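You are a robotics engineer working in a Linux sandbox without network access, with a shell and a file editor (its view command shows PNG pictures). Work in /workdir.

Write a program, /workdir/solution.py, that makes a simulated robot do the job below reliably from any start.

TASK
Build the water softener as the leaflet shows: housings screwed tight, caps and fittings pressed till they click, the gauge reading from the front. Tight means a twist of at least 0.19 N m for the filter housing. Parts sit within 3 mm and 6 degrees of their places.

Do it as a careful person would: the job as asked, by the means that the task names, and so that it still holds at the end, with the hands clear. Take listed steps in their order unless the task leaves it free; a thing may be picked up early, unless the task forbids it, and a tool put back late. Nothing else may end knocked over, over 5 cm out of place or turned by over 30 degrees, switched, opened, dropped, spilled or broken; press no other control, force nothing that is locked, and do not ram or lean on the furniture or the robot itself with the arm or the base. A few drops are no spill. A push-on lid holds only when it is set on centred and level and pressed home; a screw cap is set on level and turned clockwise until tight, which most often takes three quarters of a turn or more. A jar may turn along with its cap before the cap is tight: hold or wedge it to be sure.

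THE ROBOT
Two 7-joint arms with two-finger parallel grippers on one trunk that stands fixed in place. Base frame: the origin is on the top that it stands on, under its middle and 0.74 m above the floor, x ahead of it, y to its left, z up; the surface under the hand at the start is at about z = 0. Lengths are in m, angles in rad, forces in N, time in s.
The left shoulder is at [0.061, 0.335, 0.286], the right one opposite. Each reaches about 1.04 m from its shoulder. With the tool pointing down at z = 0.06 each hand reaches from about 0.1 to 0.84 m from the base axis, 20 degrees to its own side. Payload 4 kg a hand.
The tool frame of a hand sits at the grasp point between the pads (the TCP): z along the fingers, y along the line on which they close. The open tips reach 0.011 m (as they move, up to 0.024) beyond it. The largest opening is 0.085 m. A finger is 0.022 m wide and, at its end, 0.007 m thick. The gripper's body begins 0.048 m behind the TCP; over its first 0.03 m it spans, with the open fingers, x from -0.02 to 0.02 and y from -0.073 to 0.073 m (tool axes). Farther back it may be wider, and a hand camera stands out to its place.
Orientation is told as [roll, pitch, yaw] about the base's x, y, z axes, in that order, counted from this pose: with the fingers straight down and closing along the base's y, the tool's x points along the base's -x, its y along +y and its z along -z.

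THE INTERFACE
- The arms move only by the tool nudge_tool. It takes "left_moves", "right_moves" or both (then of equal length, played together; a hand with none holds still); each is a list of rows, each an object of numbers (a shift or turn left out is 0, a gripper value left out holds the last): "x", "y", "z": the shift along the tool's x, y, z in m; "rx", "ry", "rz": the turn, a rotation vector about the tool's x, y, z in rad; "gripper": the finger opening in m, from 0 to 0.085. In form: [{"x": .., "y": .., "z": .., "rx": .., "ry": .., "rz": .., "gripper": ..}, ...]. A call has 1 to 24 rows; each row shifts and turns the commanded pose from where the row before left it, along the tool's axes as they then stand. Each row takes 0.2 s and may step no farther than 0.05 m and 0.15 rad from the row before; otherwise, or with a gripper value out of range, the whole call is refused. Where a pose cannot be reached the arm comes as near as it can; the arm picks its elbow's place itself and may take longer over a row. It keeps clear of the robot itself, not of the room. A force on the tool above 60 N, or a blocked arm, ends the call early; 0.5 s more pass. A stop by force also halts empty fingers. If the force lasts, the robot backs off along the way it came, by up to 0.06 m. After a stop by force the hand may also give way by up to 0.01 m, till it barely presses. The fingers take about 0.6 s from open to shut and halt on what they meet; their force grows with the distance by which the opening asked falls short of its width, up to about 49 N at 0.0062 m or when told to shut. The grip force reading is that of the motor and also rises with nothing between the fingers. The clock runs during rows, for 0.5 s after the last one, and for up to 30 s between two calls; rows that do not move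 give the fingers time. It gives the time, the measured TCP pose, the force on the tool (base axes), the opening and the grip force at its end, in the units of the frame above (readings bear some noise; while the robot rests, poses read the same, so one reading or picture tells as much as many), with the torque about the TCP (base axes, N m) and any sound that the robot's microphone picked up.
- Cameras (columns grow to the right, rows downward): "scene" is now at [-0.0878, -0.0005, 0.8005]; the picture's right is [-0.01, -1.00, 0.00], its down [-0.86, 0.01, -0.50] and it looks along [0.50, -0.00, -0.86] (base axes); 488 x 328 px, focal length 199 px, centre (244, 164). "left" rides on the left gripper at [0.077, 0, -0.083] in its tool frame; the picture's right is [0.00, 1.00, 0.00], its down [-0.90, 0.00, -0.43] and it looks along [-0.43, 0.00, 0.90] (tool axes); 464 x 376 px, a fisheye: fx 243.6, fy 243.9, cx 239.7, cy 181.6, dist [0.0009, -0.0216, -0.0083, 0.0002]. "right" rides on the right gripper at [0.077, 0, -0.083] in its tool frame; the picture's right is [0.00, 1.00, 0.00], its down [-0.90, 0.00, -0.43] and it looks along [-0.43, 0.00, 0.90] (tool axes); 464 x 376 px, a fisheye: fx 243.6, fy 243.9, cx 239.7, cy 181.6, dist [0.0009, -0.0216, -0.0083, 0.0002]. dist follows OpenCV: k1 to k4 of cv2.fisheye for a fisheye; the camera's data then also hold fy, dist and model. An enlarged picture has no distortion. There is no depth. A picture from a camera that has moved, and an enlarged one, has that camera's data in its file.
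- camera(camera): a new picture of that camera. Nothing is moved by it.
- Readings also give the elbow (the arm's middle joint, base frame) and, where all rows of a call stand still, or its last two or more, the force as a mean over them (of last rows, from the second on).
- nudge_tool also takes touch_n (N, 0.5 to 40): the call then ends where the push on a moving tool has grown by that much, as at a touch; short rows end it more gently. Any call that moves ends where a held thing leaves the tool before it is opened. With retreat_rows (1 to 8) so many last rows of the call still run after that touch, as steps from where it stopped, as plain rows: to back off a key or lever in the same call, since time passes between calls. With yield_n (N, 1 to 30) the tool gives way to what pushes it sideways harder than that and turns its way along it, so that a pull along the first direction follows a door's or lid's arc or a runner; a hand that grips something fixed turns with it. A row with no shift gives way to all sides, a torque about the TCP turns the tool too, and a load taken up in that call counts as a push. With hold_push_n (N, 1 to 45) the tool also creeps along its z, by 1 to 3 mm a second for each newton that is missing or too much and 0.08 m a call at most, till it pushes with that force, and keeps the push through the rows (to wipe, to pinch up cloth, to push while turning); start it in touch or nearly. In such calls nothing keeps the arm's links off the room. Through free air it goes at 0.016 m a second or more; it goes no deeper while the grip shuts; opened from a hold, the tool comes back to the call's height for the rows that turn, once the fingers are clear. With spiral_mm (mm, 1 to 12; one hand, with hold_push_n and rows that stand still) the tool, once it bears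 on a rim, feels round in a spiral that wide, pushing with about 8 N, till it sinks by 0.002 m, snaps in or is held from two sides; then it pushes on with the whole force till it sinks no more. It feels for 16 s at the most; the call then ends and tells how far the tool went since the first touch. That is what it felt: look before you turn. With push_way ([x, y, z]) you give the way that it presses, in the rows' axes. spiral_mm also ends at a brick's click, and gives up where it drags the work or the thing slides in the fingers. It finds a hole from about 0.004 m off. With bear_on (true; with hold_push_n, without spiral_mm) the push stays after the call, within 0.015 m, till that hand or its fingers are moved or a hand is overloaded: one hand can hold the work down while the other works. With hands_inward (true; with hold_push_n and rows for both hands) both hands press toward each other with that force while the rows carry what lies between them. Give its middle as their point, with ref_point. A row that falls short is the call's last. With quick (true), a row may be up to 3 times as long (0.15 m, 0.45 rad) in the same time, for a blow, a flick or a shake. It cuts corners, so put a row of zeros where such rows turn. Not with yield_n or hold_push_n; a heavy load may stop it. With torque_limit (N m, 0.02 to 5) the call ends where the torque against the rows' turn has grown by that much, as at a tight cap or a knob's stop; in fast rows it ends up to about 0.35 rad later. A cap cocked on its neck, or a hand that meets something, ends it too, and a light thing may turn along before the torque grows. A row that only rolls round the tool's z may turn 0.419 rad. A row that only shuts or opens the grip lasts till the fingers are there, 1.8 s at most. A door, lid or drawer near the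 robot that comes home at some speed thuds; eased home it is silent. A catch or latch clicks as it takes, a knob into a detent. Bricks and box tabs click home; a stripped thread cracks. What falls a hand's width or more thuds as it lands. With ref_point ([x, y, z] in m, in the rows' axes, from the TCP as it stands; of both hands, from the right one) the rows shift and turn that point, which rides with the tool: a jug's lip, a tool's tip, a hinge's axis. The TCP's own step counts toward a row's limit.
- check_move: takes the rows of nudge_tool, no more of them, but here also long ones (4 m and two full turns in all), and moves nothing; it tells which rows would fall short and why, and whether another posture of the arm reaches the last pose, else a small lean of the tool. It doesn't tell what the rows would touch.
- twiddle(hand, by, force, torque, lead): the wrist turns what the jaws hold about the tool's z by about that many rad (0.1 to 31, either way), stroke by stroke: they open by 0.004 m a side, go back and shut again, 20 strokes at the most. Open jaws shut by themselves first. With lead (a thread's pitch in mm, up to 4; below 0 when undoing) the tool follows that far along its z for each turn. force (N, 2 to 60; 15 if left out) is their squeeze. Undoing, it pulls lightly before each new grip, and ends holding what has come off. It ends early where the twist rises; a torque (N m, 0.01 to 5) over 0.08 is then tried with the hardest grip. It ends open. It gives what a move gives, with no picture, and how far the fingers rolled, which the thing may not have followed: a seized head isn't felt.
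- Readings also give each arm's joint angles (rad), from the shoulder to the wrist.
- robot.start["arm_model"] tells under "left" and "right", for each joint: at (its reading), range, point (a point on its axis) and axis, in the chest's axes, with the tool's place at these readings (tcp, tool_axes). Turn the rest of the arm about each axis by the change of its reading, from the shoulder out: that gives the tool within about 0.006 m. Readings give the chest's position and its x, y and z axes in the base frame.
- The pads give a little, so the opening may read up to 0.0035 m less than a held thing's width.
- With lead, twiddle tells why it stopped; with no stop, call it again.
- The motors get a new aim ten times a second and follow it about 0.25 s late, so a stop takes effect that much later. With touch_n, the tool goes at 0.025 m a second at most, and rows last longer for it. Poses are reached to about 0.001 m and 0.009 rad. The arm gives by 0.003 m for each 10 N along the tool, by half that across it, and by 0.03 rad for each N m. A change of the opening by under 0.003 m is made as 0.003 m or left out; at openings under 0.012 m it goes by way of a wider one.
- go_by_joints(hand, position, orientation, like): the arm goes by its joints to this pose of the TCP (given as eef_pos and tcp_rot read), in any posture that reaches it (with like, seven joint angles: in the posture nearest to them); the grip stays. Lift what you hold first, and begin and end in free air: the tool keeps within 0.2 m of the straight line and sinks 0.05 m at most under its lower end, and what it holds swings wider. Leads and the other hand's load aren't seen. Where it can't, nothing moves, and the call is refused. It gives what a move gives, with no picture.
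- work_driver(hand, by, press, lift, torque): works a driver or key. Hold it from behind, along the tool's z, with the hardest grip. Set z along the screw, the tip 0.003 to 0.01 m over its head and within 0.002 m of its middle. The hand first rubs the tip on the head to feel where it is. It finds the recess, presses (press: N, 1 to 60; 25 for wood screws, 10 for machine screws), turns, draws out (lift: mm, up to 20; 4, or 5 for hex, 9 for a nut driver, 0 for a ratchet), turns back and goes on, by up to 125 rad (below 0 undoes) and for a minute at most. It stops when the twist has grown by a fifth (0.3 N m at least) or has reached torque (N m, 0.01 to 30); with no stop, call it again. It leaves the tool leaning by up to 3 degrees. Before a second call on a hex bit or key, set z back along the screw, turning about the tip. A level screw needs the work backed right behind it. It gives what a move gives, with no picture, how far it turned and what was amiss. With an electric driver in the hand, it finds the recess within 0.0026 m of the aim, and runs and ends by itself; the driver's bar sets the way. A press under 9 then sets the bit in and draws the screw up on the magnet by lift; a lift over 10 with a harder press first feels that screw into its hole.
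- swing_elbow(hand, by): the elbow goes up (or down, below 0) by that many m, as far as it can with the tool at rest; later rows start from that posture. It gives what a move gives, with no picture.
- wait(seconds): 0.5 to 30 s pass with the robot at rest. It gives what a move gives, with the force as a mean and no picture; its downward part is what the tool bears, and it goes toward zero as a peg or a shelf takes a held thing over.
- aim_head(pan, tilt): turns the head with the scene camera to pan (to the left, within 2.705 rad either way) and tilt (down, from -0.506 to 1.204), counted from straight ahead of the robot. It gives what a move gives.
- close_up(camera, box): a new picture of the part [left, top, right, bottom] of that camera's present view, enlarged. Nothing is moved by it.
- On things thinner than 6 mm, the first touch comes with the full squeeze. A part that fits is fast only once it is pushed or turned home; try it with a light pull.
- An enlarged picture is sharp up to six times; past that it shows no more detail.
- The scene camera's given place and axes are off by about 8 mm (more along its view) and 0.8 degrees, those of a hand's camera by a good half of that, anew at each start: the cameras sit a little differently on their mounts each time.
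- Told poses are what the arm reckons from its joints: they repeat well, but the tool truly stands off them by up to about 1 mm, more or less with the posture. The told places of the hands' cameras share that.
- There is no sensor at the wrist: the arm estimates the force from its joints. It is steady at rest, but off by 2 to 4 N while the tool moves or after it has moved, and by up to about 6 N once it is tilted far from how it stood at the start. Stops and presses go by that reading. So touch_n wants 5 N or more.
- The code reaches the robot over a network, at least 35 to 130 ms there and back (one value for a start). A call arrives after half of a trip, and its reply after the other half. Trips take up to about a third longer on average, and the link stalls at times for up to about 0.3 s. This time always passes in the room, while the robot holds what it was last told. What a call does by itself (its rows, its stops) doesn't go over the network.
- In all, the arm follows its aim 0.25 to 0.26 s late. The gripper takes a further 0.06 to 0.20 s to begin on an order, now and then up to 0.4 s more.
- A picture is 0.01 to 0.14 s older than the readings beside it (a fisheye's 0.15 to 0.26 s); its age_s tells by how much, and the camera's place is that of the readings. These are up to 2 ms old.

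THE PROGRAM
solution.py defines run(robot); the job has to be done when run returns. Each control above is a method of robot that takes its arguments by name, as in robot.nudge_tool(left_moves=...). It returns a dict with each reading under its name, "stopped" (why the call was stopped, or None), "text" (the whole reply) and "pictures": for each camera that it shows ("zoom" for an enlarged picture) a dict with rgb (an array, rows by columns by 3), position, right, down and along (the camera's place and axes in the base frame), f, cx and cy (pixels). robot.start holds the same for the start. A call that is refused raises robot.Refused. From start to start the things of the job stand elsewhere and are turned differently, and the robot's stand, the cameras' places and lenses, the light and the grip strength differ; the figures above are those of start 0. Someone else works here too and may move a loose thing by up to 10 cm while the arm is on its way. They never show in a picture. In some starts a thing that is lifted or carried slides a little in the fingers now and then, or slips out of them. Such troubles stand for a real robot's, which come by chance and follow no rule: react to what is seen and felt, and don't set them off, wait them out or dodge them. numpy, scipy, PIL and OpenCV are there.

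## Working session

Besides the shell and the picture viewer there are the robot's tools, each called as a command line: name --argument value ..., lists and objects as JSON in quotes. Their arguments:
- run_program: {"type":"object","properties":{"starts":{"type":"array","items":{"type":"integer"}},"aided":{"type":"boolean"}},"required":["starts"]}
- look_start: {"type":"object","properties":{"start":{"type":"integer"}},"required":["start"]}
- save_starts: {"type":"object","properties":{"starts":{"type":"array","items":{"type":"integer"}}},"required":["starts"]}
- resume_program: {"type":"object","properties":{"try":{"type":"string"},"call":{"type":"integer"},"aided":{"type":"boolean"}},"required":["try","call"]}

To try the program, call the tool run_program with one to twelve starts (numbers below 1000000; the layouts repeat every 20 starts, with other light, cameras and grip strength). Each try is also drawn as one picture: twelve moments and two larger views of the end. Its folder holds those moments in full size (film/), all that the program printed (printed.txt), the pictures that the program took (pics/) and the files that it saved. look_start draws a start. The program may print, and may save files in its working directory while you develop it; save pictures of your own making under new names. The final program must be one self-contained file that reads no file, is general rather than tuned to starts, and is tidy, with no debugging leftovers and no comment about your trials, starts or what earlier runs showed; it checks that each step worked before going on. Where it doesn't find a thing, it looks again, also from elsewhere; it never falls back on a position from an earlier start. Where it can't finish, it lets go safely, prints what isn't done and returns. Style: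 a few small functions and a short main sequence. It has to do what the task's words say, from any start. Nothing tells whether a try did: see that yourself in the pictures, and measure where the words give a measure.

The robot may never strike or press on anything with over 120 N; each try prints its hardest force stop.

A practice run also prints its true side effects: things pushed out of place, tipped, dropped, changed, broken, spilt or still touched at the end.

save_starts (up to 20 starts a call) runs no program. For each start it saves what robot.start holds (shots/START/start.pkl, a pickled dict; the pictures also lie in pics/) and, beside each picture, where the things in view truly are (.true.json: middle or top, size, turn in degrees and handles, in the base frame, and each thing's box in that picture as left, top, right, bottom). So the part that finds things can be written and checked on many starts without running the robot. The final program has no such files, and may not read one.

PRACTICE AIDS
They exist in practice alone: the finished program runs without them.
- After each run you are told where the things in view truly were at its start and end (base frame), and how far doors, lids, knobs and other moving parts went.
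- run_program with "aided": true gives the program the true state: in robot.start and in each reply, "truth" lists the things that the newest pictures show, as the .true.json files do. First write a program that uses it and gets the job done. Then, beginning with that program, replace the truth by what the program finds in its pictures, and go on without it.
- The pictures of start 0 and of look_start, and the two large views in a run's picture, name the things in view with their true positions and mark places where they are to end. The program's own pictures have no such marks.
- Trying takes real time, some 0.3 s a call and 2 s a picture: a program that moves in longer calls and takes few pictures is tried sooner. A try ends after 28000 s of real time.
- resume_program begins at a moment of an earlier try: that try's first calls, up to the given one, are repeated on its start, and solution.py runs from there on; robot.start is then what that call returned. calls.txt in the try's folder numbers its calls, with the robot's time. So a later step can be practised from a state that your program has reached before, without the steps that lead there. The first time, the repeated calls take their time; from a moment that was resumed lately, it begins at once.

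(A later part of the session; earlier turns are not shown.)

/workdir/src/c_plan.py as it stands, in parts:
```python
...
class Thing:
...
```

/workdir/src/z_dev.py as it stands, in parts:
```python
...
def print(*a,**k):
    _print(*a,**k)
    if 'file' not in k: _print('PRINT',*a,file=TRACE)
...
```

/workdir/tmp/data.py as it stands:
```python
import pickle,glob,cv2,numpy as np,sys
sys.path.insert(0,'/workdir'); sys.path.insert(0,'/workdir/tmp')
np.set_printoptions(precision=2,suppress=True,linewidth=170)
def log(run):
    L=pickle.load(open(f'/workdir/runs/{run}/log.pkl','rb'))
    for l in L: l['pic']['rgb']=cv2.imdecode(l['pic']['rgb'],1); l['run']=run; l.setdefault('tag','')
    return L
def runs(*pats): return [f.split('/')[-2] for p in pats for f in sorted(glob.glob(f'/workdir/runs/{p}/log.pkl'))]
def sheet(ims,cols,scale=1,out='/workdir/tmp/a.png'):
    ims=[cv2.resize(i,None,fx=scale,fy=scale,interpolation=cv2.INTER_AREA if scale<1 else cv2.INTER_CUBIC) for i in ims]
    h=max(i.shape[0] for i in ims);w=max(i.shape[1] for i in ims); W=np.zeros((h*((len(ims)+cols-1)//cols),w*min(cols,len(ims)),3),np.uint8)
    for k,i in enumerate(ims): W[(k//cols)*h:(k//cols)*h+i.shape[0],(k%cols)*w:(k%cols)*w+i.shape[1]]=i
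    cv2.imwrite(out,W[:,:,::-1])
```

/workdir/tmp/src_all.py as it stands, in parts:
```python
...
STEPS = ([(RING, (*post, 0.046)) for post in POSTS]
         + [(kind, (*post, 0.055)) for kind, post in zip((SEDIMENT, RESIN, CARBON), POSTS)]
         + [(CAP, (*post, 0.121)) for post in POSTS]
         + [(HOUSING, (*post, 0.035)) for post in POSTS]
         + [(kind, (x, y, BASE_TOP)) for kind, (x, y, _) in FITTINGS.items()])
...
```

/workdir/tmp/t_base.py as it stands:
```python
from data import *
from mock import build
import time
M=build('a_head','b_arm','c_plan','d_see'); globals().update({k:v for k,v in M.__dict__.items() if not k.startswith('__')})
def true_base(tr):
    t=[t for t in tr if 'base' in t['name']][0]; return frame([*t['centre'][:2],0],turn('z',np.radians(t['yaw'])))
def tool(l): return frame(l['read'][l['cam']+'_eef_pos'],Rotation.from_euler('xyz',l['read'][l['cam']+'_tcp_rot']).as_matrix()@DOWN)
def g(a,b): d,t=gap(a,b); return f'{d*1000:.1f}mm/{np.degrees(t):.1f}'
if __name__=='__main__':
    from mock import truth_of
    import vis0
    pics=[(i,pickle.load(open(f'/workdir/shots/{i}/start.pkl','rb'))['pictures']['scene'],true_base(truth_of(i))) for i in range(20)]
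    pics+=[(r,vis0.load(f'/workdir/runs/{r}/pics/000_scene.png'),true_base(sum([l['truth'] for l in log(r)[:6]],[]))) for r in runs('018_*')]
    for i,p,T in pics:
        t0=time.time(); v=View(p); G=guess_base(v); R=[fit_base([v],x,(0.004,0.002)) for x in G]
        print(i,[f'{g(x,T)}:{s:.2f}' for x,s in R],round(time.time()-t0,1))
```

```bash
cd /workdir; tail -qn1 runs/021_*/trace.txt; grep -n -E "== plan|PRINT" runs/021_start22/trace.txt | cut -c1-140 | head -48; awk '/== plan/{n++} n==1' runs/021_start22/trace.txt | cut -c1-215
```

```text
real 2231.5459117889404 cpu 44.901496687
real 2081.0563650131226 cpu 39.869612138
real 950.3394219875336 cpu 29.237016156
75:== plan sealing ring right final cost 2.6 width 0.032 lean 0.00 0.00 [ 0.5262 -0.2121  0.046 ] cpu 18
100:== plan sealing ring right final cost 3.6 width 0.032 lean 0.00 0.00 [ 0.4366 -0.2197  0.046 ] cpu 19
124:PRINT sealing ring: it did not go on to its seat
131:== plan sealing ring right final cost 2.4 width 0.032 lean 0.00 0.00 [ 0.4366 -0.2197  0.046 ] cpu 19
136:PRINT sealing ring: it needs another grasp
139:== plan sealing ring right aside cost 16.7 width 0.032 lean 0.30 1.27 [0.1245 0.0395 0.004 ] cpu 19
155:PRINT sealing ring: the arm did not get there
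162:== plan sealing ring right aside cost 11.0 width 0.032 lean 0.45 1.12 [0.1245 0.0395 0.004 ] cpu 20
185:== plan sealing ring right final cost 3.1 width 0.032 lean 0.00 0.00 [ 0.4366 -0.2197  0.046 ] cpu 20
207:PRINT sealing ring: it did not go on to its seat
214:== plan sealing ring right final cost 3.9 width 0.032 lean 0.15 0.15 [ 0.4366 -0.2197  0.046 ] cpu 21
238:== plan sealing ring right final cost 7.1 width 0.032 lean 0.30 0.30 [ 0.3469 -0.2273  0.046 ] cpu 21
262:== plan sediment cartridge right final cost 2.8 width 0.035 lean 0.00 0.00 [ 0.5262 -0.2121  0.055 ] cpu 22
285:PRINT sediment cartridge: it did not go on to its seat
292:== plan sediment cartridge right final cost 2.4 width 0.035 lean 0.00 0.00 [ 0.5262 -0.2121  0.055 ] cpu 22
314:PRINT sediment cartridge: it did not go on to its seat
321:== plan sediment cartridge right final cost 0.9 width 0.035 lean 0.00 0.00 [ 0.5262 -0.2121  0.055 ] cpu 23
343:PRINT sediment cartridge: it did not go on to its seat
350:== plan sediment cartridge right final cost 2.3 width 0.035 lean 0.00 0.00 [ 0.5262 -0.2121  0.055 ] cpu 24
372:PRINT sediment cartridge: it did not go on to its seat
379:== plan sediment cartridge right final cost 2.2 width 0.035 lean 0.00 0.00 [ 0.5262 -0.2121  0.055 ] cpu 25
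401:PRINT sediment cartridge: it did not go on to its seat
408:== plan sediment cartridge right final cost 2.6 width 0.035 lean 0.00 0.00 [ 0.5262 -0.2121  0.055 ] cpu 26
430:== plan resin cartridge right final cost 4.9 width 0.035 lean 0.00 0.00 [ 0.4366 -0.2197  0.055 ] cpu 27
452:== plan carbon cartridge right final cost 7.1 width 0.035 lean 0.00 0.00 [ 0.3469 -0.2273  0.055 ] cpu 28
474:== plan cartridge cap right final cost 1.3 width 0.024 lean 0.00 0.00 [ 0.5262 -0.2121  0.121 ] cpu 29
501:== plan cartridge cap right final cost 3.4 width 0.024 lean 0.00 0.00 [ 0.4366 -0.2197  0.121 ] cpu 29
529:== plan cartridge cap right final cost 5.4 width 0.024 lean 0.00 0.00 [ 0.3469 -0.2273  0.121 ] cpu 30
557:== plan filter housing right final cost 1.4 width 0.058 lean 0.00 0.00 [ 0.5262 -0.2121  0.035 ] cpu 30
598:== plan filter housing right final cost 3.3 width 0.058 lean 0.15 0.15 [ 0.4366 -0.2197  0.035 ] cpu 31
637:== plan filter housing right final cost 3.4 width 0.058 lean 0.15 0.15 [ 0.3469 -0.2273  0.035 ] cpu 31
651:PRINT filter housing: it slipped out of the fingers
660:== plan filter housing right final cost 3.0 width 0.058 lean 0.15 0.15 [ 0.3469 -0.2273  0.035 ] cpu 32
698:== plan inlet nipple right aside cost 59.7 width 0.043 lean 0.00 0.00 [ 0.6659 -0.3101  0.0125] cpu 33
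720:== plan inlet nipple right aside cost 58.5 width 0.043 lean 0.00 0.00 [ 0.6659 -0.3101  0.0125] cpu 34
739:== plan inlet nipple right aside cost 58.5 width 0.043 lean 0.00 0.00 [ 0.6659 -0.3101  0.0125] cpu 34
758:== plan inlet nipple right aside cost 58.5 width 0.043 lean 0.00 0.00 [ 0.6659 -0.3101  0.0125] cpu 35
777:== plan inlet nipple right aside cost 58.5 width 0.043 lean 0.00 0.00 [ 0.6659 -0.3101  0.0125] cpu 36
796:== plan inlet nipple right aside cost 58.5 width 0.043 lean 0.00 0.00 [ 0.6659 -0.3101  0.0125] cpu 36
815:== plan inlet nipple right aside cost 58.5 width 0.043 lean 0.00 0.00 [ 0.6659 -0.3101  0.0125] cpu 37
834:== plan inlet nipple right aside cost 58.5 width 0.043 lean 0.00 0.00 [ 0.6659 -0.3101  0.0125] cpu 38
853:== plan inlet nipple right aside cost 58.6 width 0.043 lean 0.00 0.00 [ 0.6659 -0.3101  0.0125] cpu 39
872:== plan inlet nipple right aside cost 58.6 width 0.043 lean 0.00 0.00 [ 0.6659 -0.3101  0.0125] cpu 39
891:PRINT Stopped, as the inlet nipple could not be fitted. Not done: inlet nipple, outlet nipple, blending knob, pressure gauge.
== plan sealing ring right final cost 2.6 width 0.032 lean 0.00 0.00 [ 0.5262 -0.2121  0.046 ] cpu 18
75 107.5 L swing<travel<make_room<go {'off': 0.22} [-0.1828, 0.1906, 0.3001] [0.0, -0.002, 1.047] F [1.1, -1.4, 0.7] w 0.0852 0.1  
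76 111.8 R swing<travel<go<approach {'off': 0.01} [0.1768, -0.0138, 0.099] [-0.003, -0.002, 0.522] F [0.6, -1.4, -0.1] w 0.0852 0.0  
77 113.0 R grip<approach<pick  [0.1773, -0.0136, 0.0989] [-0.003, -0.002, 0.522] F [0.1, -1.4, 0.3] w 0.0464 0.0  
79   picture 30 look<approach<pick right [191, 125, 283, 217]
    examine sealing ring 1 0.90  [ 0.1776 -0.0131  0.0085] tilt 0 | err 0.6 0.9 -0.5 true tilt 0
80 116.9 R slide<approach<pick {'touch_n': 8} [0.1774, -0.0133, 0.0534] [0.002, 0.005, 0.522] F [-1.0, 0.2, 3.6] w 0.0461 0.0  
82   picture 31 look<approach<pick right [177, 141, 294, 258]
    examine sealing ring 2 0.91  [ 0.1777 -0.0133  0.0085] tilt 0 | err 0.7 0.7 -0.5 true tilt 0
83 120.0 R slide<approach<pick {'touch_n': 8} [0.178, -0.0142, 0.0281] [0.002, -0.002, 0.527] F [-0.6, 0.5, 2.2] w 0.0461 0.0  
84 121.2 R grip<pick  [0.178, -0.0143, 0.0281] [0.002, -0.002, 0.527] F [-0.4, 0.5, 2.4] w 0.0308 17.4  
86   picture 32 look<look_at_load<pick right [186, 173, 285, 272]
    hold sealing ring 0.75 moved [-2.8 -0.1  3.3] 5.0 fit [ 0.1803 -0.0129  0.0052] tilt 5 | err 3.3 2.1 -3.8 true tilt 0   PRIOR  err 1.2 0.9 -0.5 true tilt 0
87 123.2 R slide<rise<pick  [0.178, -0.0137, 0.0586] [0.002, -0.002, 0.527] F [-2.1, 0.0, -1.2] w 0.0308 17.5  
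88 126.5 R swing<travel<insert {'off': 0.03} [0.5263, -0.2117, 0.1301] [0.003, -0.003, -1.222] F [-0.6, -0.2, 1.3] w 0.0308 17.8  
90   picture 33 look<check_base<insert right 
    fit_base 0.71 off 0.0 mm 0.5 [ 0.4342 -0.1918] -174.6 | true [0.433, -0.192] -175.0
92   picture 34 look<look_at_load<aim_load<insert right [186, 174, 285, 272]
    hold sealing ring 0.61 moved [-1.5  0.   3.8] 4.3 fit [ 0.5268 -0.2128  0.1067] tilt 4 | err 0.8 -1.8 -3.3 true tilt 0   PRIOR  err 0.4 -0.8 0.5 true tilt 0
93 130.1 R slide<insert  [0.5262, -0.2117, 0.1164] [-0.002, 0.0, -1.22] F [-0.3, -1.1, 2.6] w 0.0308 17.1  
94 131.9 R slide<lower<insert {'touch_n': 8} [0.5265, -0.212, 0.1079] [-0.002, 0.0, -1.22] F [-1.7, 0.7, 1.2] w 0.0308 17.0 STOP stopped in row 6 (right hand): touch 
95 141.7 R push<insert {'hold_push_n': 12, 'spiral_mm': 4} [0.5253, -0.2138, 0.0701] [0.014, 0.002, -1.208] F [-0.4, -0.1, 0.1] w 0.0308 17.3 STOP stopped in row 10 (right hand): it sank and bears again, or is held 
96 143.4 R push<insert {'hold_push_n': 2} [0.5254, -0.2138, 0.07] [0.012, 0.002, -1.208] F [-0.8, -0.4, 2.2] w 0.0308 17.6  
97 144.6 R grip<release<let_go  [0.5254, -0.214, 0.0691] [0.012, 0.002, -1.208] F [-0.6, 0.3, 0.0] w 0.0452 0.0  
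98 145.5 R slide<rise<let_go  [0.5258, -0.2138, 0.0917] [0.014, 0.002, -1.208] F [-1.0, 0.1, -0.5] w 0.0452 0.0  
```

```bash
cd /workdir && for s in 22 35; do awk '/== plan/{exit} /examine|calibrate  |go<outlook/' runs/021_start$s/trace.txt | cut -c1-130; done
```

```text
35 64.0 L swing<travel<go<outlook {'off': 0.04} [0.2679, -0.0114, 0.2601] [0.002, 0.004, 1.572] F [1.4, -0.5, 1.2] w 0.0852 0.1  
    examine sealing ring 1 0.84  [0.0714 0.0925 0.0085] tilt 0 | err 0.4 0.5 -0.5 true tilt 0
    examine sealing ring 1 0.87  [0.1244 0.0394 0.0085] tilt 0 | err 0.4 0.4 -0.5 true tilt 0
    examine sealing ring 1 0.87  [ 0.1774 -0.0138  0.0085] tilt 0 | err 0.4 0.2 -0.5 true tilt 0
42 69.8 R swing<travel<go<outlook {'off': 0.01} [0.4175, -0.3934, 0.2797] [-0.008, -0.005, -1.049] F [-1.0, -0.1, 2.6] w 0.0852 0.
43 72.0 R swing<travel<go<outlook {'off': 0.04} [0.601, -0.3563, 0.2595] [-0.002, 0.0, -1.049] F [-1.0, 0.4, 2.1] w 0.0852 0.0  
    examine filter housing 1 0.70  [ 0.6855 -0.3097  0.0595] tilt 0 | err 0.5 1.3 -0.5 true tilt 0
46 75.2 R swing<travel<go<outlook {'off': 0.04} [0.6887, -0.3119, 0.2604] [0.0, 0.0, -1.049] F [-1.3, -0.9, 0.7] w 0.0852 0.1  
    examine filter housing 1 0.68  [ 0.7734 -0.2652  0.0595] tilt 0 | err 0.4 0.8 -0.5 true tilt 0
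    examine filter housing 1 0.49  [ 0.7548 -0.371   0.0595] tilt 0 | err 0.8 2.0 -0.5 true tilt 0
51 79.2 L swing<travel<go<outlook {'off': 0.01} [0.3109, 0.0338, 0.26] [0.002, 0.003, 1.574] F [-0.1, -0.9, 1.5] w 0.0852 0.0  
    examine cartridge cap 1 0.76  [0.1155 0.1359 0.011 ] tilt 0 | err 0.5 -0.1 0.0 true tilt 0
    examine cartridge cap 1 0.80  [0.1683 0.0831 0.011 ] tilt 0 | err 0.3 0.1 0.0 true tilt 0
    examine cartridge cap 1 0.81  [0.2211 0.0301 0.011 ] tilt 0 | err 0.1 0.1 0.0 true tilt 0
    examine resin cartridge 1 0.87  [0.2164 0.1308 0.0405] tilt 0 | err 0.4 -0.3 -0.5 true tilt 0
60 86.5 R swing<travel<go<outlook {'off': 0.01} [0.6473, -0.3786, 0.2603] [0.002, 0.0, -1.049] F [1.3, 0.2, 1.7] w 0.0852 0.2  
    examine inlet nipple 1 0.47  [ 0.4712 -0.4756  0.0125] tilt 90 | err 1.2 3.4 3.5 true tilt 90
    examine outlet nipple 1 0.53  [ 0.5259 -0.4516  0.0125] tilt 90 | err 2.9 2.4 3.5 true tilt 90
    examine sediment cartridge 1 0.91  [0.2694 0.0776 0.0405] tilt 0 | err 0.4 -0.4 -0.5 true tilt 0
67 96.5 L swing<travel<go<outlook {'off': 0.03} [0.2566, 0.0813, 0.2598] [0.0, 0.003, 1.572] F [1.4, -0.2, 1.8] w 0.0852 0.1  
    examine carbon cartridge 1 0.95  [0.1638 0.1838 0.0405] tilt 0 | err 0.8 -0.2 -0.5 true tilt 0
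    examine pressure gauge 1 0.86  [ 0.6856 -0.4441  0.015 ] tilt 0 | err 1.6 0.9 0.0 true tilt 0 yaw err -0.5
72 101.3 R swing<travel<go<outlook {'off': 0.0} [0.6158, -0.4289, 0.2599] [0.002, 0.0, -1.049] F [-0.3, 0.2, 0.8] w 0.0852 0.1  
    examine blending knob 1 0.90  [ 0.7465 -0.4674  0.014 ] tilt 0
35 66.9 L swing<travel<go<outlook {'off': 0.01} [0.2056, 0.175, 0.2608] [0.0, 0.002, 1.047] F [-0.3, -1.3, -1.3] w 0.0853 0.0  
    examine sealing ring 1 0.84  [0.1654 0.3166 0.0085] tilt 0 | err 0.4 1.6 -0.5 true tilt 0
38 69.8 L swing<travel<go<outlook {'off': 0.03} [0.2937, 0.1884, 0.2593] [0.003, 0.002, 1.045] F [-0.9, -2.0, 0.1] w 0.0853 0.1  
    examine sealing ring 1 0.80  [0.1647 0.3915 0.0085] tilt 0 | err -0.3 1.5 -0.5 true tilt 0
    examine sealing ring 1 0.80  [0.1648 0.3916 0.0085] tilt 0 | err -0.2 1.6 -0.5 true tilt 0
44 77.6 L swing<travel<go<outlook {'off': 0.04} [0.2245, -0.2202, 0.2598] [0.004, -0.003, 0.525] F [1.3, 1.7, -2.5] w 0.0853 0.0  
    examine filter housing 1 0.78  [ 0.2748 -0.3105  0.0595] tilt 0 | err -0.2 1.5 -0.5 true tilt 0
    examine filter housing 1 0.76  [ 0.2649 -0.219   0.0595] tilt 0 | err -0.1 1.0 -0.5 true tilt 0
50 82.8 L swing<travel<go<outlook {'off': 0.05} [0.3087, -0.1545, 0.2598] [0.002, 0.0, 0.527] F [-0.3, -2.6, -0.1] w 0.0853 0.1  
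    examine filter housing 1 0.77  [ 0.3594 -0.2432  0.0595] tilt 0 | err -0.6 1.8 -0.5 true tilt 0
53 86.8 L swing<travel<go<outlook {'off': 0.03} [0.3538, 0.1253, 0.2602] [0.0, 0.0, 1.049] F [0.2, -2.2, -0.3] w 0.0853 0.0  
    examine cartridge cap 1 0.79  [0.2271 0.316  0.011 ] tilt 0 | err 0.1 1.0 0.0 true tilt 0
56 89.5 L swing<travel<go<outlook {'off': 0.09} [0.354, 0.2001, 0.26] [0.0, 0.0, 1.047] F [-1.0, -1.3, -0.8] w 0.0853 0.0  
    examine cartridge cap 1 0.80  [0.2265 0.3913 0.011 ] tilt 0 | err -0.5 1.3 0.0 true tilt 0
59 92.3 L swing<travel<go<outlook {'off': 0.17} [0.3568, 0.2693, 0.2595] [0.0, 0.002, 1.047] F [1.6, -1.1, 0.1] w 0.0853 0.1  
    examine cartridge cap 1 0.79  [0.2264 0.466  0.011 ] tilt 0 | err -0.6 1.0 0.0 true tilt 0
    examine resin cartridge 1 0.89  [0.2946 0.3905 0.0405] tilt 0 | err -0.4 0.5 -0.5 true tilt 0
    examine inlet nipple 1 0.57  [ 0.0478 -0.2415  0.0125] tilt 90 | err -0.2 -0.5 3.5 true tilt 90
66 100.8 L swing<travel<go<outlook {'off': 0.05} [0.2143, 0.0051, 0.2599] [-0.002, -0.003, -0.522] F [0.0, 1.2, -0.3] w 0.0853 0.0
    examine outlet nipple 1 0.59  [ 0.1998 -0.2206  0.0125] tilt 90 | err 0.8 1.4 -0.5 true tilt 90
69 106.5 L swing<travel<go<outlook {'off': 0.02} [0.1962, 0.2114, 0.2599] [-0.005, -0.005, 0.002] F [0.8, -2.4, -1.3] w 0.0853 0.2
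    examine sediment cartridge 1 0.91  [0.295  0.316  0.0405] tilt 0 | err 0.0 1.0 -0.5 true tilt 0
72 111.8 L swing<travel<go<outlook {'off': 0.03} [0.2613, 0.3216, 0.2599] [0.002, 0.002, 0.524] F [-0.3, -2.1, -0.2] w 0.0853 0.1 
    examine carbon cartridge 1 0.92  [0.2943 0.4654 0.0405] tilt 0 | err -0.7 0.4 -0.5 true tilt 0
75 117.6 L swing<travel<go<outlook {'off': 0.06} [0.276, -0.1411, 0.2598] [0.004, 0.0, -0.524] F [-0.1, -1.1, -0.9] w 0.0853 0.0  
    examine pressure gauge 1 0.96  [ 0.176  -0.3193  0.015 ] tilt 0 | err 1.0 0.7 0.0 true tilt 0 yaw err 0.0
78 120.6 L swing<travel<go<outlook {'off': 0.06} [0.219, -0.1482, 0.2596] [0.003, -0.003, -0.524] F [0.3, -2.2, -2.8] w 0.0853 0.0
    examine blending knob 1 0.89  [ 0.2061 -0.3762  0.014 ] tilt 0 | err 1.1 1.8 0.0 true tilt 0
81 123.8 L swing<travel<go<outlook {'off': 0.03} [0.2272, -0.0272, 0.2596] [-0.004, 0.003, -0.001] F [-1.7, -0.8, -1.4] w 0.0853 0
84 127.1 L swing<travel<go<outlook {'off': 0.01} [0.2273, 0.1724, 0.2598] [0.0, 0.004, -0.002] F [1.1, -2.3, -0.6] w 0.0853 0.1  
87 130.8 L swing<travel<go<outlook {'off': 0.01} [0.2889, 0.2805, 0.2603] [0.006, 0.0, 1.049] F [-0.4, -4.3, -1.0] w 0.0853 0.0  
    examine sealing ring 1 0.79  [0.1643 0.4665 0.0085] tilt 0 | err -0.8 1.5 -0.5 true tilt 0
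```

```bash
cd /workdir && cat > tmp/tr.sh <<'E'
#!/bin/sh
# tr.sh run first last : the trace of plans first..last, shortened
awk -v a=$2 -v b=${3:-$2} '/== plan/{n++} n>=a&&n<=b' /workdir/runs/$1/trace.txt | grep -v -E "${4:-picture|grip<approach|go<approach|slide<approach}" | sed -e 's/stopped in row [0-9]* ([a-z]* hand): //' -e "s/{'touch_n': 8} //" -e "s/{'off': [0-9.]*} //" -e 's/, /,/g' -e 's/  */ /g' | cut -c1-200
E
chmod +x tmp/tr.sh; tmp/tr.sh 021_start22 2 3; tmp/tr.sh 021_start22 9 10; cat >> tmp/data.py <<'E'
def log(run,lazy=False):
    L=pickle.load(open(f'/workdir/runs/{run}/log.pkl','rb')); F=[f for f in sorted(glob.glob(f'/workdir/runs/{run}/pics/*.png'),key=lambda f:int(f.split('/')[-1].split('_')[0])) if '/000_' not in f]
    for i,l in enumerate(L):
        l['run']=run; l['i']=i; l.setdefault('tag','')
        if 'rgb' in l['pic']: l['pic']['rgb']=cv2.imdecode(l['pic']['rgb'],1)
        else:
            l['file']=F[len(F)-len(L)+i]
            if not lazy: load(l)
    return L
def load(l):
    if 'rgb' not in l['pic']: l['pic']['rgb']=np.ascontiguousarray(cv2.imread(l['file'])[:,:,::-1])
    return l['pic']
E
cd tmp; python -c "
from data import *
L=log('021_start22',True); print(len(L),len(glob.glob('/workdir/runs/021_start22/pics/*.png')))
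H=[l for l in L if 'hold' in l]; seen={}
for l in H: seen.setdefault((l['hold'][0],'aim' in l['who']),l)
sheet([load(l)['rgb'] for l in seen.values()],6,0.5)"
```

```text
== plan sealing ring right final cost 3.6 width 0.032 lean 0.00 0.00 [ 0.4366 -0.2197 0.046 ] cpu 19
 examine sealing ring 1 0.91 [0.1245 0.0396 0.0085] tilt 0 | err 0.5 0.6 -0.5 true tilt 0
 examine sealing ring 2 0.91 [0.1245 0.0395 0.0085] tilt 0 | err 0.5 0.5 -0.5 true tilt 0
109 163.3 R grip<pick [0.1244,0.0396,0.0286] [0.002,-0.002,-2.36] F [-0.1,0.4,3.6] w 0.032 16.7 
 hold sealing ring 0.78 moved [-1.8 -0.1 2.3] 2.5 fit [0.1233 0.0384 0.0061] tilt 3 | err -0.7 -0.6 -2.9 true tilt 0 PRIOR err 0.4 0.6 -0.5 true tilt 0
112 165.4 R slide<rise<pick [0.1246,0.0399,0.0582] [0.002,-0.002,-2.36] F [-0.1,0.3,-0.4] w 0.032 16.6 
113 169.2 R swing<travel<insert [0.4362,-0.2196,0.1305] [0.002,-0.003,1.918] F [-1.8,1.3,0.2] w 0.032 16.5 
 fit_base 0.64 off 0.0 mm 0.0 [ 0.4342 -0.1918] -175.1 | true [0.433,-0.192] -175.0
 hold sealing ring 0.66 moved [ 2.8 0. -5. ] 8.2 fit [ 0.437 -0.222 0.1152] tilt 8 | err 1.0 -3.0 5.2 true tilt 0 PRIOR err 0.3 -0.9 0.3 true tilt 0
118 173.0 R slide<insert [0.4371,-0.2184,0.111] [0.002,-0.187,1.915] F [-2.4,-1.2,6.4] w 0.032 16.7 
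119 175.3 R slide<lower<insert [0.4359,-0.2188,0.0973] [-0.002,-0.194,1.916] F [-1.7,-0.9,2.2] w 0.0308 16.4 STOP touch 
120 183.7 R push<insert {'hold_push_n': 12,'spiral_mm': 4} [0.4298,-0.2161,0.0769] [0.002,-0.19,1.908] F [-0.7,-0.3,2.9] w 0.0308 20.7 STOP it sank and bears again,or is held from two sides {'the righ
121 185.4 R push<insert {'hold_push_n': 2} [0.4301,-0.216,0.0768] [0.002,-0.19,1.908] F [0.1,-0.6,1.7] w 0.0308 20.8 
PRINT sealing ring: it did not go on to its seat
122 186.6 R slide<rise<recover [0.4302,-0.2156,0.1381] [0.0,-0.19,1.908] F [-0.1,-0.9,-0.4] w 0.0308 20.5 
123 190.4 R swing<travel<go<recover [0.1239,0.0389,0.0508] [0.0,-0.192,-2.361] F [1.5,-0.6,1.1] w 0.0308 20.7 
124 192.9 R slide<lower<recover [0.1239,0.0381,0.0352] [-0.002,-0.194,-2.363] F [-0.3,0.5,4.1] w 0.0308 20.5 STOP touch 
125 193.8 R grip<release<recover [0.1239,0.0381,0.0351] [-0.002,-0.194,-2.363] F [-0.3,0.5,3.6] w 0.0452 0.0 
126 194.8 R grip<recover [0.1238,0.0381,0.0352] [0.005,-0.187,-2.363] F [0.0,0.1,3.3] w 0.0571 0.0 
127 196.2 R slide<rise<recover [0.1233,0.0388,0.0954] [0.005,-0.187,-2.363] F [-0.4,1.8,0.6] w 0.0571 0.0 
== plan sealing ring right final cost 2.4 width 0.032 lean 0.00 0.00 [ 0.4366 -0.2197 0.046 ] cpu 19
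 examine sealing ring 1 0.91 [0.1176 0.0316 0.02 ] tilt 90 | err 0.6 0.6 0.0 true tilt 90
PRINT sealing ring: it needs another grasp
132 201.0 R grip<recover [0.1246,0.0395,0.0982] [0.0,0.001,-2.36] F [-0.7,0.6,0.9] w 0.058 0.1 
133 202.3 R slide<rise<recover [0.1244,0.0389,0.1584] [0.0,0.001,-2.36] F [-0.7,-0.2,-1.0] w 0.058 0.1 
== plan sediment cartridge right final cost 2.8 width 0.035 lean 0.00 0.00 [ 0.5262 -0.2121 0.055 ] cpu 22
 examine sediment cartridge 1 0.84 [0.2694 0.079 0.0405] tilt 0 | err 0.4 1.0 -0.5 true tilt 0
 examine sediment cartridge 2 0.71 [0.2694 0.0789 0.0405] tilt 0 | err 0.4 0.9 -0.5 true tilt 0
256 406.9 R grip<pick [0.2697,0.0784,0.0666] [0.002,0.0,-0.264] F [-0.9,-0.4,2.2] w 0.0348 34.4 
 hold sediment cartridge 0.47 moved [-0.2 0. 2. ] 1.6 fit [0.2704 0.0783 0.0384] tilt 2 | err 1.4 0.3 -2.6 true tilt 0 PRIOR err 0.3 0.6 -0.5 true tilt 0
259 409.0 R slide<rise<pick [0.2696,0.0779,0.0964] [0.002,0.002,-0.265] F [0.1,0.8,1.5] w 0.0348 34.1 
260 411.9 R swing<travel<insert [0.5264,-0.2127,0.1688] [0.0,-0.003,-1.75] F [-0.8,0.8,0.8] w 0.0348 34.4 
 fit_base 0.75 off 1.0 mm 0.0 [ 0.4332 -0.1918] -175.1 | true [0.432,-0.193] -175.0
 hold sediment cartridge 0.53 moved [ 5.7 0. -2.5] 19.0 fit [ 0.5253 -0.2181 0.1431] tilt 19 | err -0.7 -6.1 0.1 true tilt 0 PRIOR err 0.4 -0.1 -0.4 true tilt 0
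265 415.8 R slide<insert [0.5277,-0.2004,0.1493] [0.011,-0.3,-1.754] F [-0.2,0.2,1.4] w 0.0348 34.1 
266 417.0 R slide<lower<insert [0.5284,-0.1998,0.1484] [0.002,-0.299,-1.752] F [0.3,0.4,2.4] w 0.0348 33.9 STOP touch 
267 421.3 R push<insert {'hold_push_n': 12,'spiral_mm': 4} [0.528,-0.1974,0.1386] [-0.007,-0.286,-1.754] F [-0.7,0.2,3.3] w 0.0348 34.6 STOP it sank and bears again,or is held from two sides {'the rig
268 423.1 R push<insert {'hold_push_n': 2} [0.5279,-0.1972,0.1396] [-0.009,-0.288,-1.754] F [-0.9,0.0,2.3] w 0.0348 34.3 
PRINT sediment cartridge: it did not go on to its seat
269 424.2 R slide<rise<recover [0.528,-0.1972,0.1912] [-0.009,-0.288,-1.754] F [-0.9,-0.4,1.1] w 0.0348 34.2 
270 427.1 R swing<travel<go<recover [0.2604,0.0873,0.0903] [0.003,-0.307,-0.789] F [0.7,-1.1,1.6] w 0.0348 34.1 
271 430.1 R slide<lower<recover [0.2609,0.087,0.069] [0.003,-0.305,-0.79] F [-0.4,-0.6,3.2] w 0.0348 34.1 STOP touch 
272 431.2 R grip<release<recover [0.2609,0.087,0.0689] [0.003,-0.305,-0.79] F [-0.2,-0.4,2.8] w 0.0485 0.1 
273 432.2 R grip<recover [0.2609,0.087,0.0689] [0.003,-0.305,-0.79] F [-0.3,-0.5,2.7] w 0.0604 0.1 
274 433.6 R slide<rise<recover [0.2609,0.087,0.1297] [0.003,-0.305,-0.79] F [-1.6,-1.5,1.5] w 0.0604 0.1 
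== plan sediment cartridge right final cost 2.4 width 0.035 lean 0.00 0.00 [ 0.5262 -0.2121 0.055 ] cpu 22
 examine sediment cartridge 1 0.65 [0.2766 0.0729 0.0405] tilt 0 | err 0.6 0.9 -0.5 true tilt 0
 examine sediment cartridge 2 0.54 [0.2766 0.073 0.0405] tilt 0 | err 0.6 1.0 -0.5 true tilt 0
283 445.3 R grip<pick [0.2765,0.0731,0.0666] [0.0,0.005,-1.042] F [-1.5,0.3,3.1] w 0.0337 25.4 
 hold sediment cartridge 0.38 moved [-4.2 -0.1 -5.9] 6.2 fit [0.2767 0.0728 0.0461] tilt 6 | err -0.3 0.8 5.1 true tilt 0 PRIOR err -0.4 1.0 -0.5 true tilt 0
286 447.4 R slide<rise<pick [0.277,0.073,0.0971] [0.0,0.005,-1.042] F [-1.7,-0.1,0.0] w 0.0337 25.8 
287 450.3 R swing<travel<insert [0.5265,-0.2128,0.1686] [-0.002,0.005,-2.529] F [-2.8,1.1,1.2] w 0.0337 25.8 
 fit_base 0.52 off 0.0 mm 0.0 [ 0.4342 -0.1918] -175.1 | true [0.432,-0.193] -175.0
 hold sediment cartridge 0.38 moved [1.5 0. 1.7] 4.9 fit [ 0.5252 -0.2129 0.1406] tilt 5 | err -0.8 -0.9 -1.4 true tilt 0 PRIOR err 0.5 0.0 0.5 true tilt 0
292 453.9 R slide<insert [0.5312,-0.2085,0.1611] [0.002,-0.187,-2.527] F [-0.7,-0.5,2.5] w 0.0337 25.5 
293 456.2 R slide<lower<insert [0.5318,-0.2082,0.149] [0.002,-0.187,-2.527] F [-0.5,0.1,3.1] w 0.0337 25.6 STOP touch 
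294 459.5 R push<insert {'hold_push_n': 12,'spiral_mm': 4} [0.5323,-0.2074,0.1361] [0.0,-0.151,-2.528] F [-0.5,1.3,2.5] w 0.0337 25.9 STOP it sank and bears again,or is held from two sides {'the right
295 461.3 R push<insert {'hold_push_n': 2} [0.5323,-0.2074,0.1368] [0.0,-0.151,-2.528] F [-1.2,0.8,2.2] w 0.0337 25.6 
PRINT sediment cartridge: it did not go on to its seat
296 462.4 R slide<rise<recover [0.5319,-0.2072,0.1882] [0.0,-0.151,-2.528] F [0.2,0.5,-0.9] w 0.0337 25.7 
297 465.5 R swing<travel<go<recover [0.183,-0.0101,0.1032] [0.002,-0.19,-2.613] F [1.5,-0.8,0.6] w 0.0337 25.5 
298 469.4 R slide<lower<recover [0.1835,-0.0103,0.0684] [0.0,-0.192,-2.613] F [-0.5,-0.4,3.9] w 0.0337 25.8 STOP touch 
299 470.4 R grip<release<recover [0.1835,-0.0103,0.0683] [0.002,-0.192,-2.613] F [-0.5,-0.3,3.5] w 0.0476 0.1 
300 471.3 R grip<recover [0.1835,-0.0103,0.0682] [0.002,-0.192,-2.613] F [-0.5,-0.3,3.4] w 0.0597 0.0 
301 472.7 R slide<rise<recover [0.183,-0.0106,0.1284] [-0.002,-0.189,-2.613] F [-0.5,0.4,-1.0] w 0.0597 0.1 
179 182
```

View /workdir/tmp/a.png

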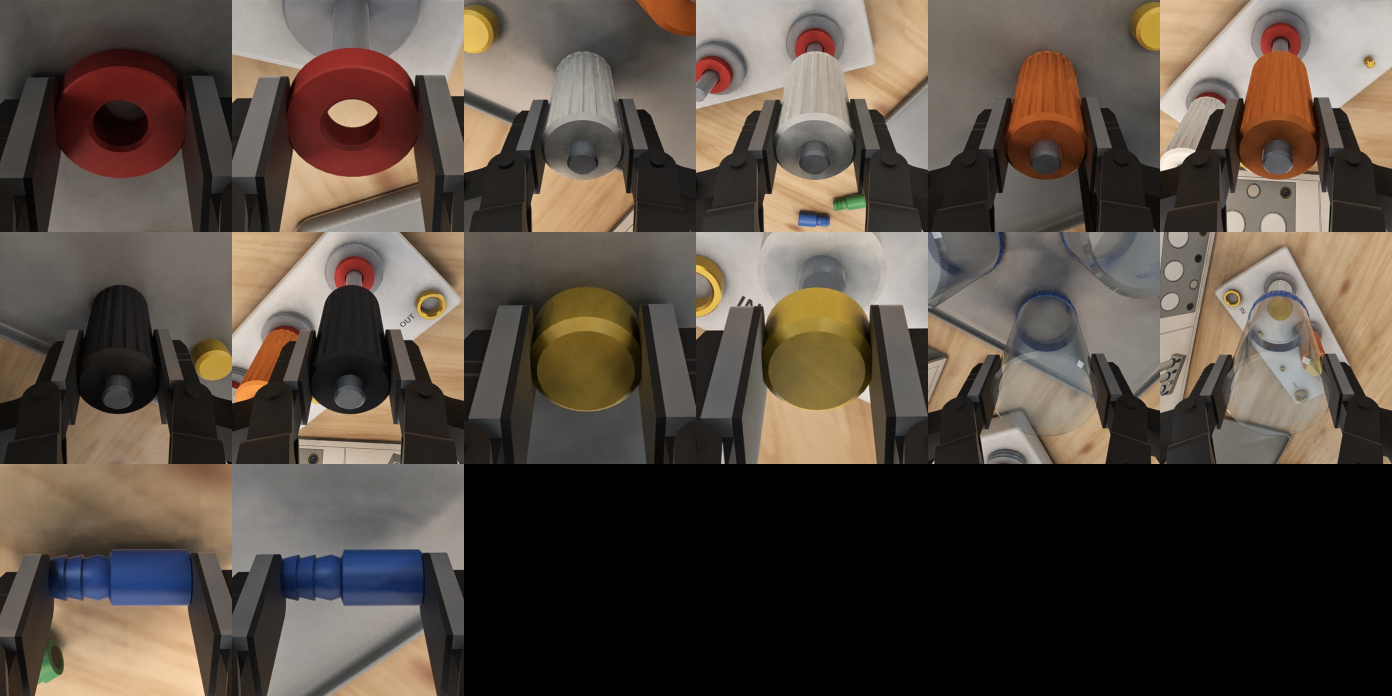

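```bash
cd /workdir && cat > tmp/slides.py <<'E'
from t_base import *
KINDS={k.name:k for k,_ in STEPS}
for r in runs(*sys.argv[1:]):
    L=log(r,True); ref=None
    for l in L:
        if 'hold' not in l: continue
        n,hold,T,_=l['hold']; k=KINDS[n]; m=Thing(k,T@hold).middle; ts=[t for t in l['truth'] if t['name']==n]
        if not ts: ref=None; continue
        t=min(ts,key=lambda t:np.linalg.norm(m-t['centre'])); c=(np.array(t['centre'])-T[:3,3])@T[:3,:3]*1000
        if 'aim' not in l['who']: ref=c; continue
        tilt=np.degrees(np.arccos(np.clip((T@hold)[2,2],-1,1)))
        if ref is not None and (np.linalg.norm(c-ref)>2.2 or abs(tilt-t['tilt'])>2): print(r,l['i'],n,'slid',c-ref,'tilt',round(tilt),t['tilt'])
E
cd tmp; python slides.py '021_*'; ./tr.sh 021_start22 22 22; grep -n -E "== plan|PRINT" ../runs/021_start35/trace.txt | cut -c1-100 | head -16;  ./tr.sh 021_start35 6 6
```

```text
021_start22 47 sealing ring slid [-0.91  0.2   0.53] tilt 0 180
021_start22 52 sealing ring slid [-0.05 -0.17  0.  ] tilt 0 180
021_start22 57 sealing ring slid [-1.47  0.59  0.28] tilt 0 178
== plan filter housing right final cost 3.4 width 0.058 lean 0.15 0.15 [ 0.3469 -0.2273 0.035 ] cpu 31
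 examine filter housing 1 0.63 [ 0.7561 -0.3724 0.0595] tilt 0 | err 2.1 0.6 -0.5 true tilt 0
 examine filter housing 2 0.64 [ 0.756 -0.3724 0.0595] tilt 0 | err 2.0 0.6 -0.5 true tilt 0
610 1092.2 R grip<pick [0.7541,-0.3717,0.1095] [-0.004,0.148,2.885] F [0.6,-0.4,2.0] w 0.0568 30.4 
 hold filter housing 0.68 moved [-2. -0.1 0.4] 6.1 fit [ 0.76 -0.3729 0.0584] tilt 6 | err 6.0 -0.9 -1.6 true tilt 0 PRIOR err 2.1 0.1 -0.6 true tilt 0
613 1094.3 R slide<rise<pick [0.7545,-0.3717,0.1397] [-0.004,0.148,2.887] F [0.5,0.0,0.1] w 0.0568 26.1 
614 1095.4 R slide<travel<insert [0.7534,-0.3717,0.199] [-0.004,0.148,2.887] F [0.4,-0.1,1.8] w 0.0503 0.0 STOP the held thing left the tool 
PRINT filter housing: it slipped out of the fingers
615 1096.4 R grip<recover [0.7534,-0.3717,0.1992] [-0.004,0.148,2.887] F [0.5,0.0,1.7] w 0.0624 0.1 
616 1097.7 R slide<rise<recover [0.7536,-0.3716,0.2577] [-0.004,0.148,2.887] F [-0.5,1.2,1.5] w 0.0624 0.0 
619 1101.2 R swing<travel<go<outlook [0.6533,-0.1987,0.2595] [0.002,0.004,-2.616] F [-0.7,0.0,1.9] w 0.0624 0.1 
622 1103.8 R swing<travel<go<outlook [0.7033,-0.2889,0.2598] [0.0,0.004,-2.618] F [-2.4,1.8,1.1] w 0.0624 0.1 
 examine filter housing 1 0.70 [ 0.7539 -0.375 0.0595] tilt 0 | err 1.9 2.0 -0.5 true tilt 0
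88:== plan sealing ring left final cost 7.3 width 0.032 lean 0.60 0.60 [0.2696 0.106  0.046 ] cpu 18
111:== plan sealing ring left final cost 8.1 width 0.032 lean 0.60 0.60 [0.2354 0.0228 0.046 ] cpu 1
140:== plan sealing ring left final cost 7.3 width 0.032 lean 0.30 0.30 [ 0.2013 -0.0605  0.046 ] cp
167:== plan sediment cartridge left final cost 3.9 width 0.035 lean 0.15 0.15 [0.2696 0.106  0.055 ]
191:PRINT sediment cartridge: it did not go on to its seat
198:== plan sediment cartridge left final cost 3.6 width 0.035 lean 0.15 0.15 [0.2696 0.106  0.055 ]
221:PRINT sediment cartridge: it did not go on to its seat
228:== plan sediment cartridge left final cost 3.4 width 0.035 lean 0.30 0.30 [0.2696 0.106  0.055 ]
253:== plan resin cartridge left final cost 3.1 width 0.035 lean nan 0.00 [0.2354 0.0228 0.055 ] cpu
277:== plan carbon cartridge left final cost 3.3 width 0.035 lean 0.00 0.00 [ 0.2013 -0.0605  0.055 
304:== plan cartridge cap left final cost 4.7 width 0.024 lean 0.45 0.45 [0.2696 0.106  0.121 ] cpu 
327:PRINT cartridge cap: there was nothing under it
337:== plan cartridge cap left final cost 3.7 width 0.024 lean 0.45 0.45 [0.2696 0.106  0.121 ] cpu 
358:PRINT cartridge cap: there was nothing under it
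368:== plan cartridge cap left final cost 3.7 width 0.024 lean 0.45 0.45 [0.2696 0.106  0.121 ] cpu 
389:PRINT cartridge cap: there was nothing under it
== plan sediment cartridge left final cost 3.4 width 0.035 lean 0.30 0.30 [0.2696 0.106 0.055 ] cpu 21
 examine sediment cartridge 1 0.66 [0.2869 0.2999 0.0405] tilt 0 | err -0.1 -0.1 -0.5 true tilt 0
 examine sediment cartridge 2 0.57 [0.287 0.2998 0.0405] tilt 0 | err -0.0 -0.2 -0.5 true tilt 0
231 357.6 L grip<pick [0.2885,0.3005,0.0688] [0.002,-0.303,-2.096] F [-1.1,-0.6,0.7] w 0.0335 42.1 
 hold sediment cartridge 0.23 moved [-7.7 0. -0.2] 9.1 fit [0.2871 0.298 0.0424] tilt 9 | err -1.9 -1.0 1.4 true tilt 1 PRIOR err -1.2 0.3 -0.5 true tilt 1
234 360.0 L slide<rise<pick [0.2883,0.3006,0.0993] [0.0,-0.303,-2.096] F [1.8,0.8,-2.3] w 0.0335 42.0 
235 361.0 L slide<travel<insert [0.2882,0.3002,0.1394] [0.0,-0.302,-2.096] F [-0.3,0.1,-3.5] w 0.0335 42.2 
236 363.6 L swing<travel<insert [0.2704,0.1068,0.171] [0.005,-0.308,-2.225] F [1.0,-1.3,-3.9] w 0.0335 41.8 
 fit_base 0.55 off 0.0 mm 0.5 [0.2095 0.0334] -111.8 | true [0.209,0.033] -112.0
 hold sediment cartridge 0.40 moved [-21.7 0. 9.3] 13.0 fit [0.2604 0.0938 0.1392] tilt 13 | err -9.6 -11.2 -3.8 true tilt 0 PRIOR err -0.3 1.0 -0.5 true tilt 0
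241 367.7 L slide<insert [0.2775,0.1166,0.1635] [0.0,-0.236,-2.224] F [0.1,0.3,-2.2] w 0.0335 42.4 
242 369.9 L slide<lower<insert [0.2775,0.1167,0.1514] [0.0,-0.236,-2.224] F [0.4,0.7,-1.4] w 0.0335 42.3 STOP touch 
243 380.5 L push<insert {'hold_push_n': 12,'spiral_mm': 4} [0.2824,0.1221,0.1208] [-0.003,-0.208,-2.225] F [-0.1,0.2,-0.3] w 0.0335 41.9 STOP it sank and bears again,or is held from two sides {'the le
244 382.3 L push<insert {'hold_push_n': 2} [0.2826,0.1221,0.1207] [-0.003,-0.208,-2.225] F [-0.5,0.3,2.0] w 0.0335 42.0 
245 383.4 L grip<release<let_go [0.2828,0.1222,0.1189] [-0.003,-0.208,-2.225] F [-1.1,-1.0,-1.9] w 0.0477 0.0 
246 384.6 L slide<rise<let_go [0.2833,0.1221,0.168] [-0.002,-0.206,-2.225] F [0.4,1.2,-0.9] w 0.0477 0.1 
```

```bash
cd /workdir/tmp; awk '/== plan/{n++; print n, $0} /PRINT/' ../runs/021_start1/trace.txt | cut -c1-125 | sed -n 12,50p; grep -E "twiddle|screw_home \{|proud|force_stop|above" ../runs/021_start1/trace.txt | cut -c1-260
```

```text
10 == plan cartridge cap left final cost 1.9 width 0.024 lean 0.00 0.00 [0.3672 0.1544 0.121 ] cpu 26
11 == plan cartridge cap left final cost 2.0 width 0.024 lean 0.00 0.00 [0.3643 0.0644 0.121 ] cpu 26
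12 == plan filter housing right final cost 5.1 width 0.058 lean 0.00 0.00 [0.37   0.2443 0.035 ] cpu 27
13 == plan filter housing right final cost 1.2 width 0.058 lean 0.00 0.00 [0.3672 0.1544 0.035 ] cpu 27
14 == plan filter housing right final cost 1.2 width 0.058 lean 0.00 0.00 [0.3643 0.0644 0.035 ] cpu 28
15 == plan inlet nipple right aside cost 15.6 width 0.017 lean 0.30 1.27 [0.3266 0.4901 0.004 ] cpu 29
PRINT inlet nipple: it needs another grasp
16 == plan inlet nipple right final cost 2.1 width 0.017 lean 0.00 0.00 [0.2998 0.2715 0.034 ] cpu 30
PRINT inlet nipple: it needs another grasp
17 == plan inlet nipple right aside cost 14.9 width 0.017 lean 0.30 1.27 [0.3266 0.4901 0.004 ] cpu 30
18 == plan inlet nipple left final cost 6.8 width 0.017 lean 0.00 0.00 [0.2998 0.2715 0.034 ] cpu 31
19 == plan outlet nipple right aside cost 17.6 width 0.017 lean 0.30 1.27 [0.3266 0.4901 0.004 ] cpu 32
PRINT outlet nipple: it needs another grasp
20 == plan outlet nipple right aside cost 61.4 width 0.017 lean 0.00 0.00 [ 0.3924 -0.1501  0.0125] cpu 32
21 == plan outlet nipple right aside cost 12.0 width 0.017 lean 0.60 0.97 [ 0.427  -0.2535  0.004 ] cpu 34
PRINT outlet nipple: it needs another grasp
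22 == plan outlet nipple right aside cost 11.9 width 0.017 lean 0.45 1.12 [0.3266 0.4901 0.004 ] cpu 35
23 == plan outlet nipple left final cost 6.0 width 0.017 lean 0.00 0.00 [0.2926 0.0417 0.034 ] cpu 36
24 == plan blending knob right final cost 6.5 width 0.026 lean 0.15 0.15 [0.2949 0.1166 0.034 ] cpu 37
PRINT blending knob: it did not go on to its seat
25 == plan blending knob right final cost 2.3 width 0.026 lean 0.00 0.00 [0.2949 0.1166 0.034 ] cpu 37
PRINT blending knob: it did not go on to its seat
26 == plan blending knob right final cost 4.0 width 0.026 lean nan 0.00 [0.2949 0.1166 0.034 ] cpu 38
PRINT blending knob: it did not go on to its seat
27 == plan blending knob right final cost 2.3 width 0.026 lean 0.00 0.00 [0.2949 0.1166 0.034 ] cpu 39
PRINT blending knob: it did not go on to its seat
28 == plan blending knob left final cost 5.7 width 0.026 lean 0.00 0.00 [0.2949 0.1166 0.034 ] cpu 39
PRINT blending knob: it needs another grasp
29 == plan blending knob left aside cost 11.0 width 0.026 lean 0.75 0.82 [0.3946 0.4146 0.004 ] cpu 40
PRINT blending knob: it is no longer where it was
30 == plan blending knob left aside cost 12.0 width 0.026 lean 0.75 0.82 [0.3946 0.4146 0.004 ] cpu 42
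PRINT blending knob: it is no longer where it was
31 == plan blending knob left aside cost 12.0 width 0.026 lean 0.75 0.82 [0.3946 0.4146 0.004 ] cpu 43
PRINT blending knob: it is no longer where it was
32 == plan blending knob left aside cost 58.7 width 0.02 lean nan 0.00 [0.3946 0.4046 0.017 ] cpu 44
PRINT blending knob: it needs another grasp
33 == plan blending knob left aside cost 11.6 width 0.026 lean 0.75 0.82 [0.3946 0.4146 0.004 ] cpu 45
PRINT blending knob: it is no longer where it was
PRINT Stopped, as the blending knob could not be fitted. Not done: blending knob, pressure gauge.
407 622.8 R slide<lower<screw_home {'touch_n': 8} [0.37, 0.2443, 0.1411] [0.002, 0.0, -0.529] F [-0.6, 0.9, 0.1] w 0.0719 0.1  
408 645.7 R screw_home {'by': 6.3, 'force': 30, 'torque': 0.45, 'lead': 3} [0.3706, 0.2442, 0.1377] [0.002, 0.005, 2.601] F [-2.3, -0.1, -0.5] w 0.0719 0.0  {'fingers rolled': '6.301', 'strokes': '3'}
409 686.2 R screw_home {'by': 6.3, 'force': 30, 'torque': 0.45, 'lead': 3} [0.3694, 0.2437, 0.1347] [0.004, -0.003, -2.634] F [-1.5, -0.1, -0.8] w 0.0724 0.0 STOP the twist at the wrist rose to the torque asked for {'fingers rolled': '5.637', 'strokes': '4'}
415 693.7 R slide<lower<feel_top<screw_home {'touch_n': 8} [0.3699, 0.2444, 0.1687] [0.002, -0.002, -2.619] F [-0.8, 0.5, 0.7] w 0.0 32.3 STOP stopped in row 10 (right hand): touch 
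    proud -1.0
444 736.4 R slide<lower<screw_home {'touch_n': 8} [0.3671, 0.1542, 0.141] [0.0, 0.0, -1.313] F [-2.3, 0.0, -0.2] w 0.0719 0.1  
445 759.4 R screw_home {'by': 6.3, 'force': 30, 'torque': 0.45, 'lead': 3} [0.3677, 0.1532, 0.1375] [0.003, 0.0, 1.81] F [-1.4, 0.9, 0.0] w 0.0715 0.1  {'fingers rolled': '6.301', 'strokes': '3'}
446 800.2 R screw_home {'by': 6.3, 'force': 30, 'torque': 0.45, 'lead': 3} [0.3674, 0.1531, 0.1345] [0.005, -0.003, 2.887] F [-0.9, 0.6, -1.0] w 0.0719 0.1 STOP the twist at the wrist rose to the torque asked for {'fingers rolled': '5.69', 'strokes': '4'}
452 807.9 R slide<lower<feel_top<screw_home {'touch_n': 8} [0.3672, 0.1544, 0.1686] [0.002, 0.002, 2.887] F [-2.3, -0.4, 0.5] w 0.0 33.8 STOP stopped in row 9 (right hand): touch 
    proud -1.1
483 866.0 R slide<lower<screw_home {'touch_n': 8} [0.3645, 0.0645, 0.1413] [-0.002, 0.002, 2.07] F [-0.6, 0.0, -0.3] w 0.0719 0.0  
484 899.5 R screw_home {'by': 6.3, 'force': 30, 'torque': 0.45, 'lead': 3} [0.364, 0.0633, 0.1385] [0.0, 0.007, 2.047] F [-1.6, 0.9, -0.5] w 0.0715 0.1  {'fingers rolled': '6.301', 'strokes': '4'}
485 941.0 R screw_home {'by': 6.3, 'force': 30, 'torque': 0.45, 'lead': 3} [0.3634, 0.0633, 0.1348] [0.019, 0.01, 3.11] F [-1.5, 1.1, -1.4] w 0.0719 0.0 STOP the twist at the wrist rose to the torque asked for {'fingers rolled': '5.672', 'strokes': '5'}
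491 948.5 R slide<lower<feel_top<screw_home {'touch_n': 8} [0.3644, 0.0643, 0.1689] [-0.002, -0.003, 3.11] F [-2.0, 0.4, 0.8] w 0.0 31.8 STOP stopped in row 9 (right hand): touch 
    proud -0.8
    proud 0.4
```

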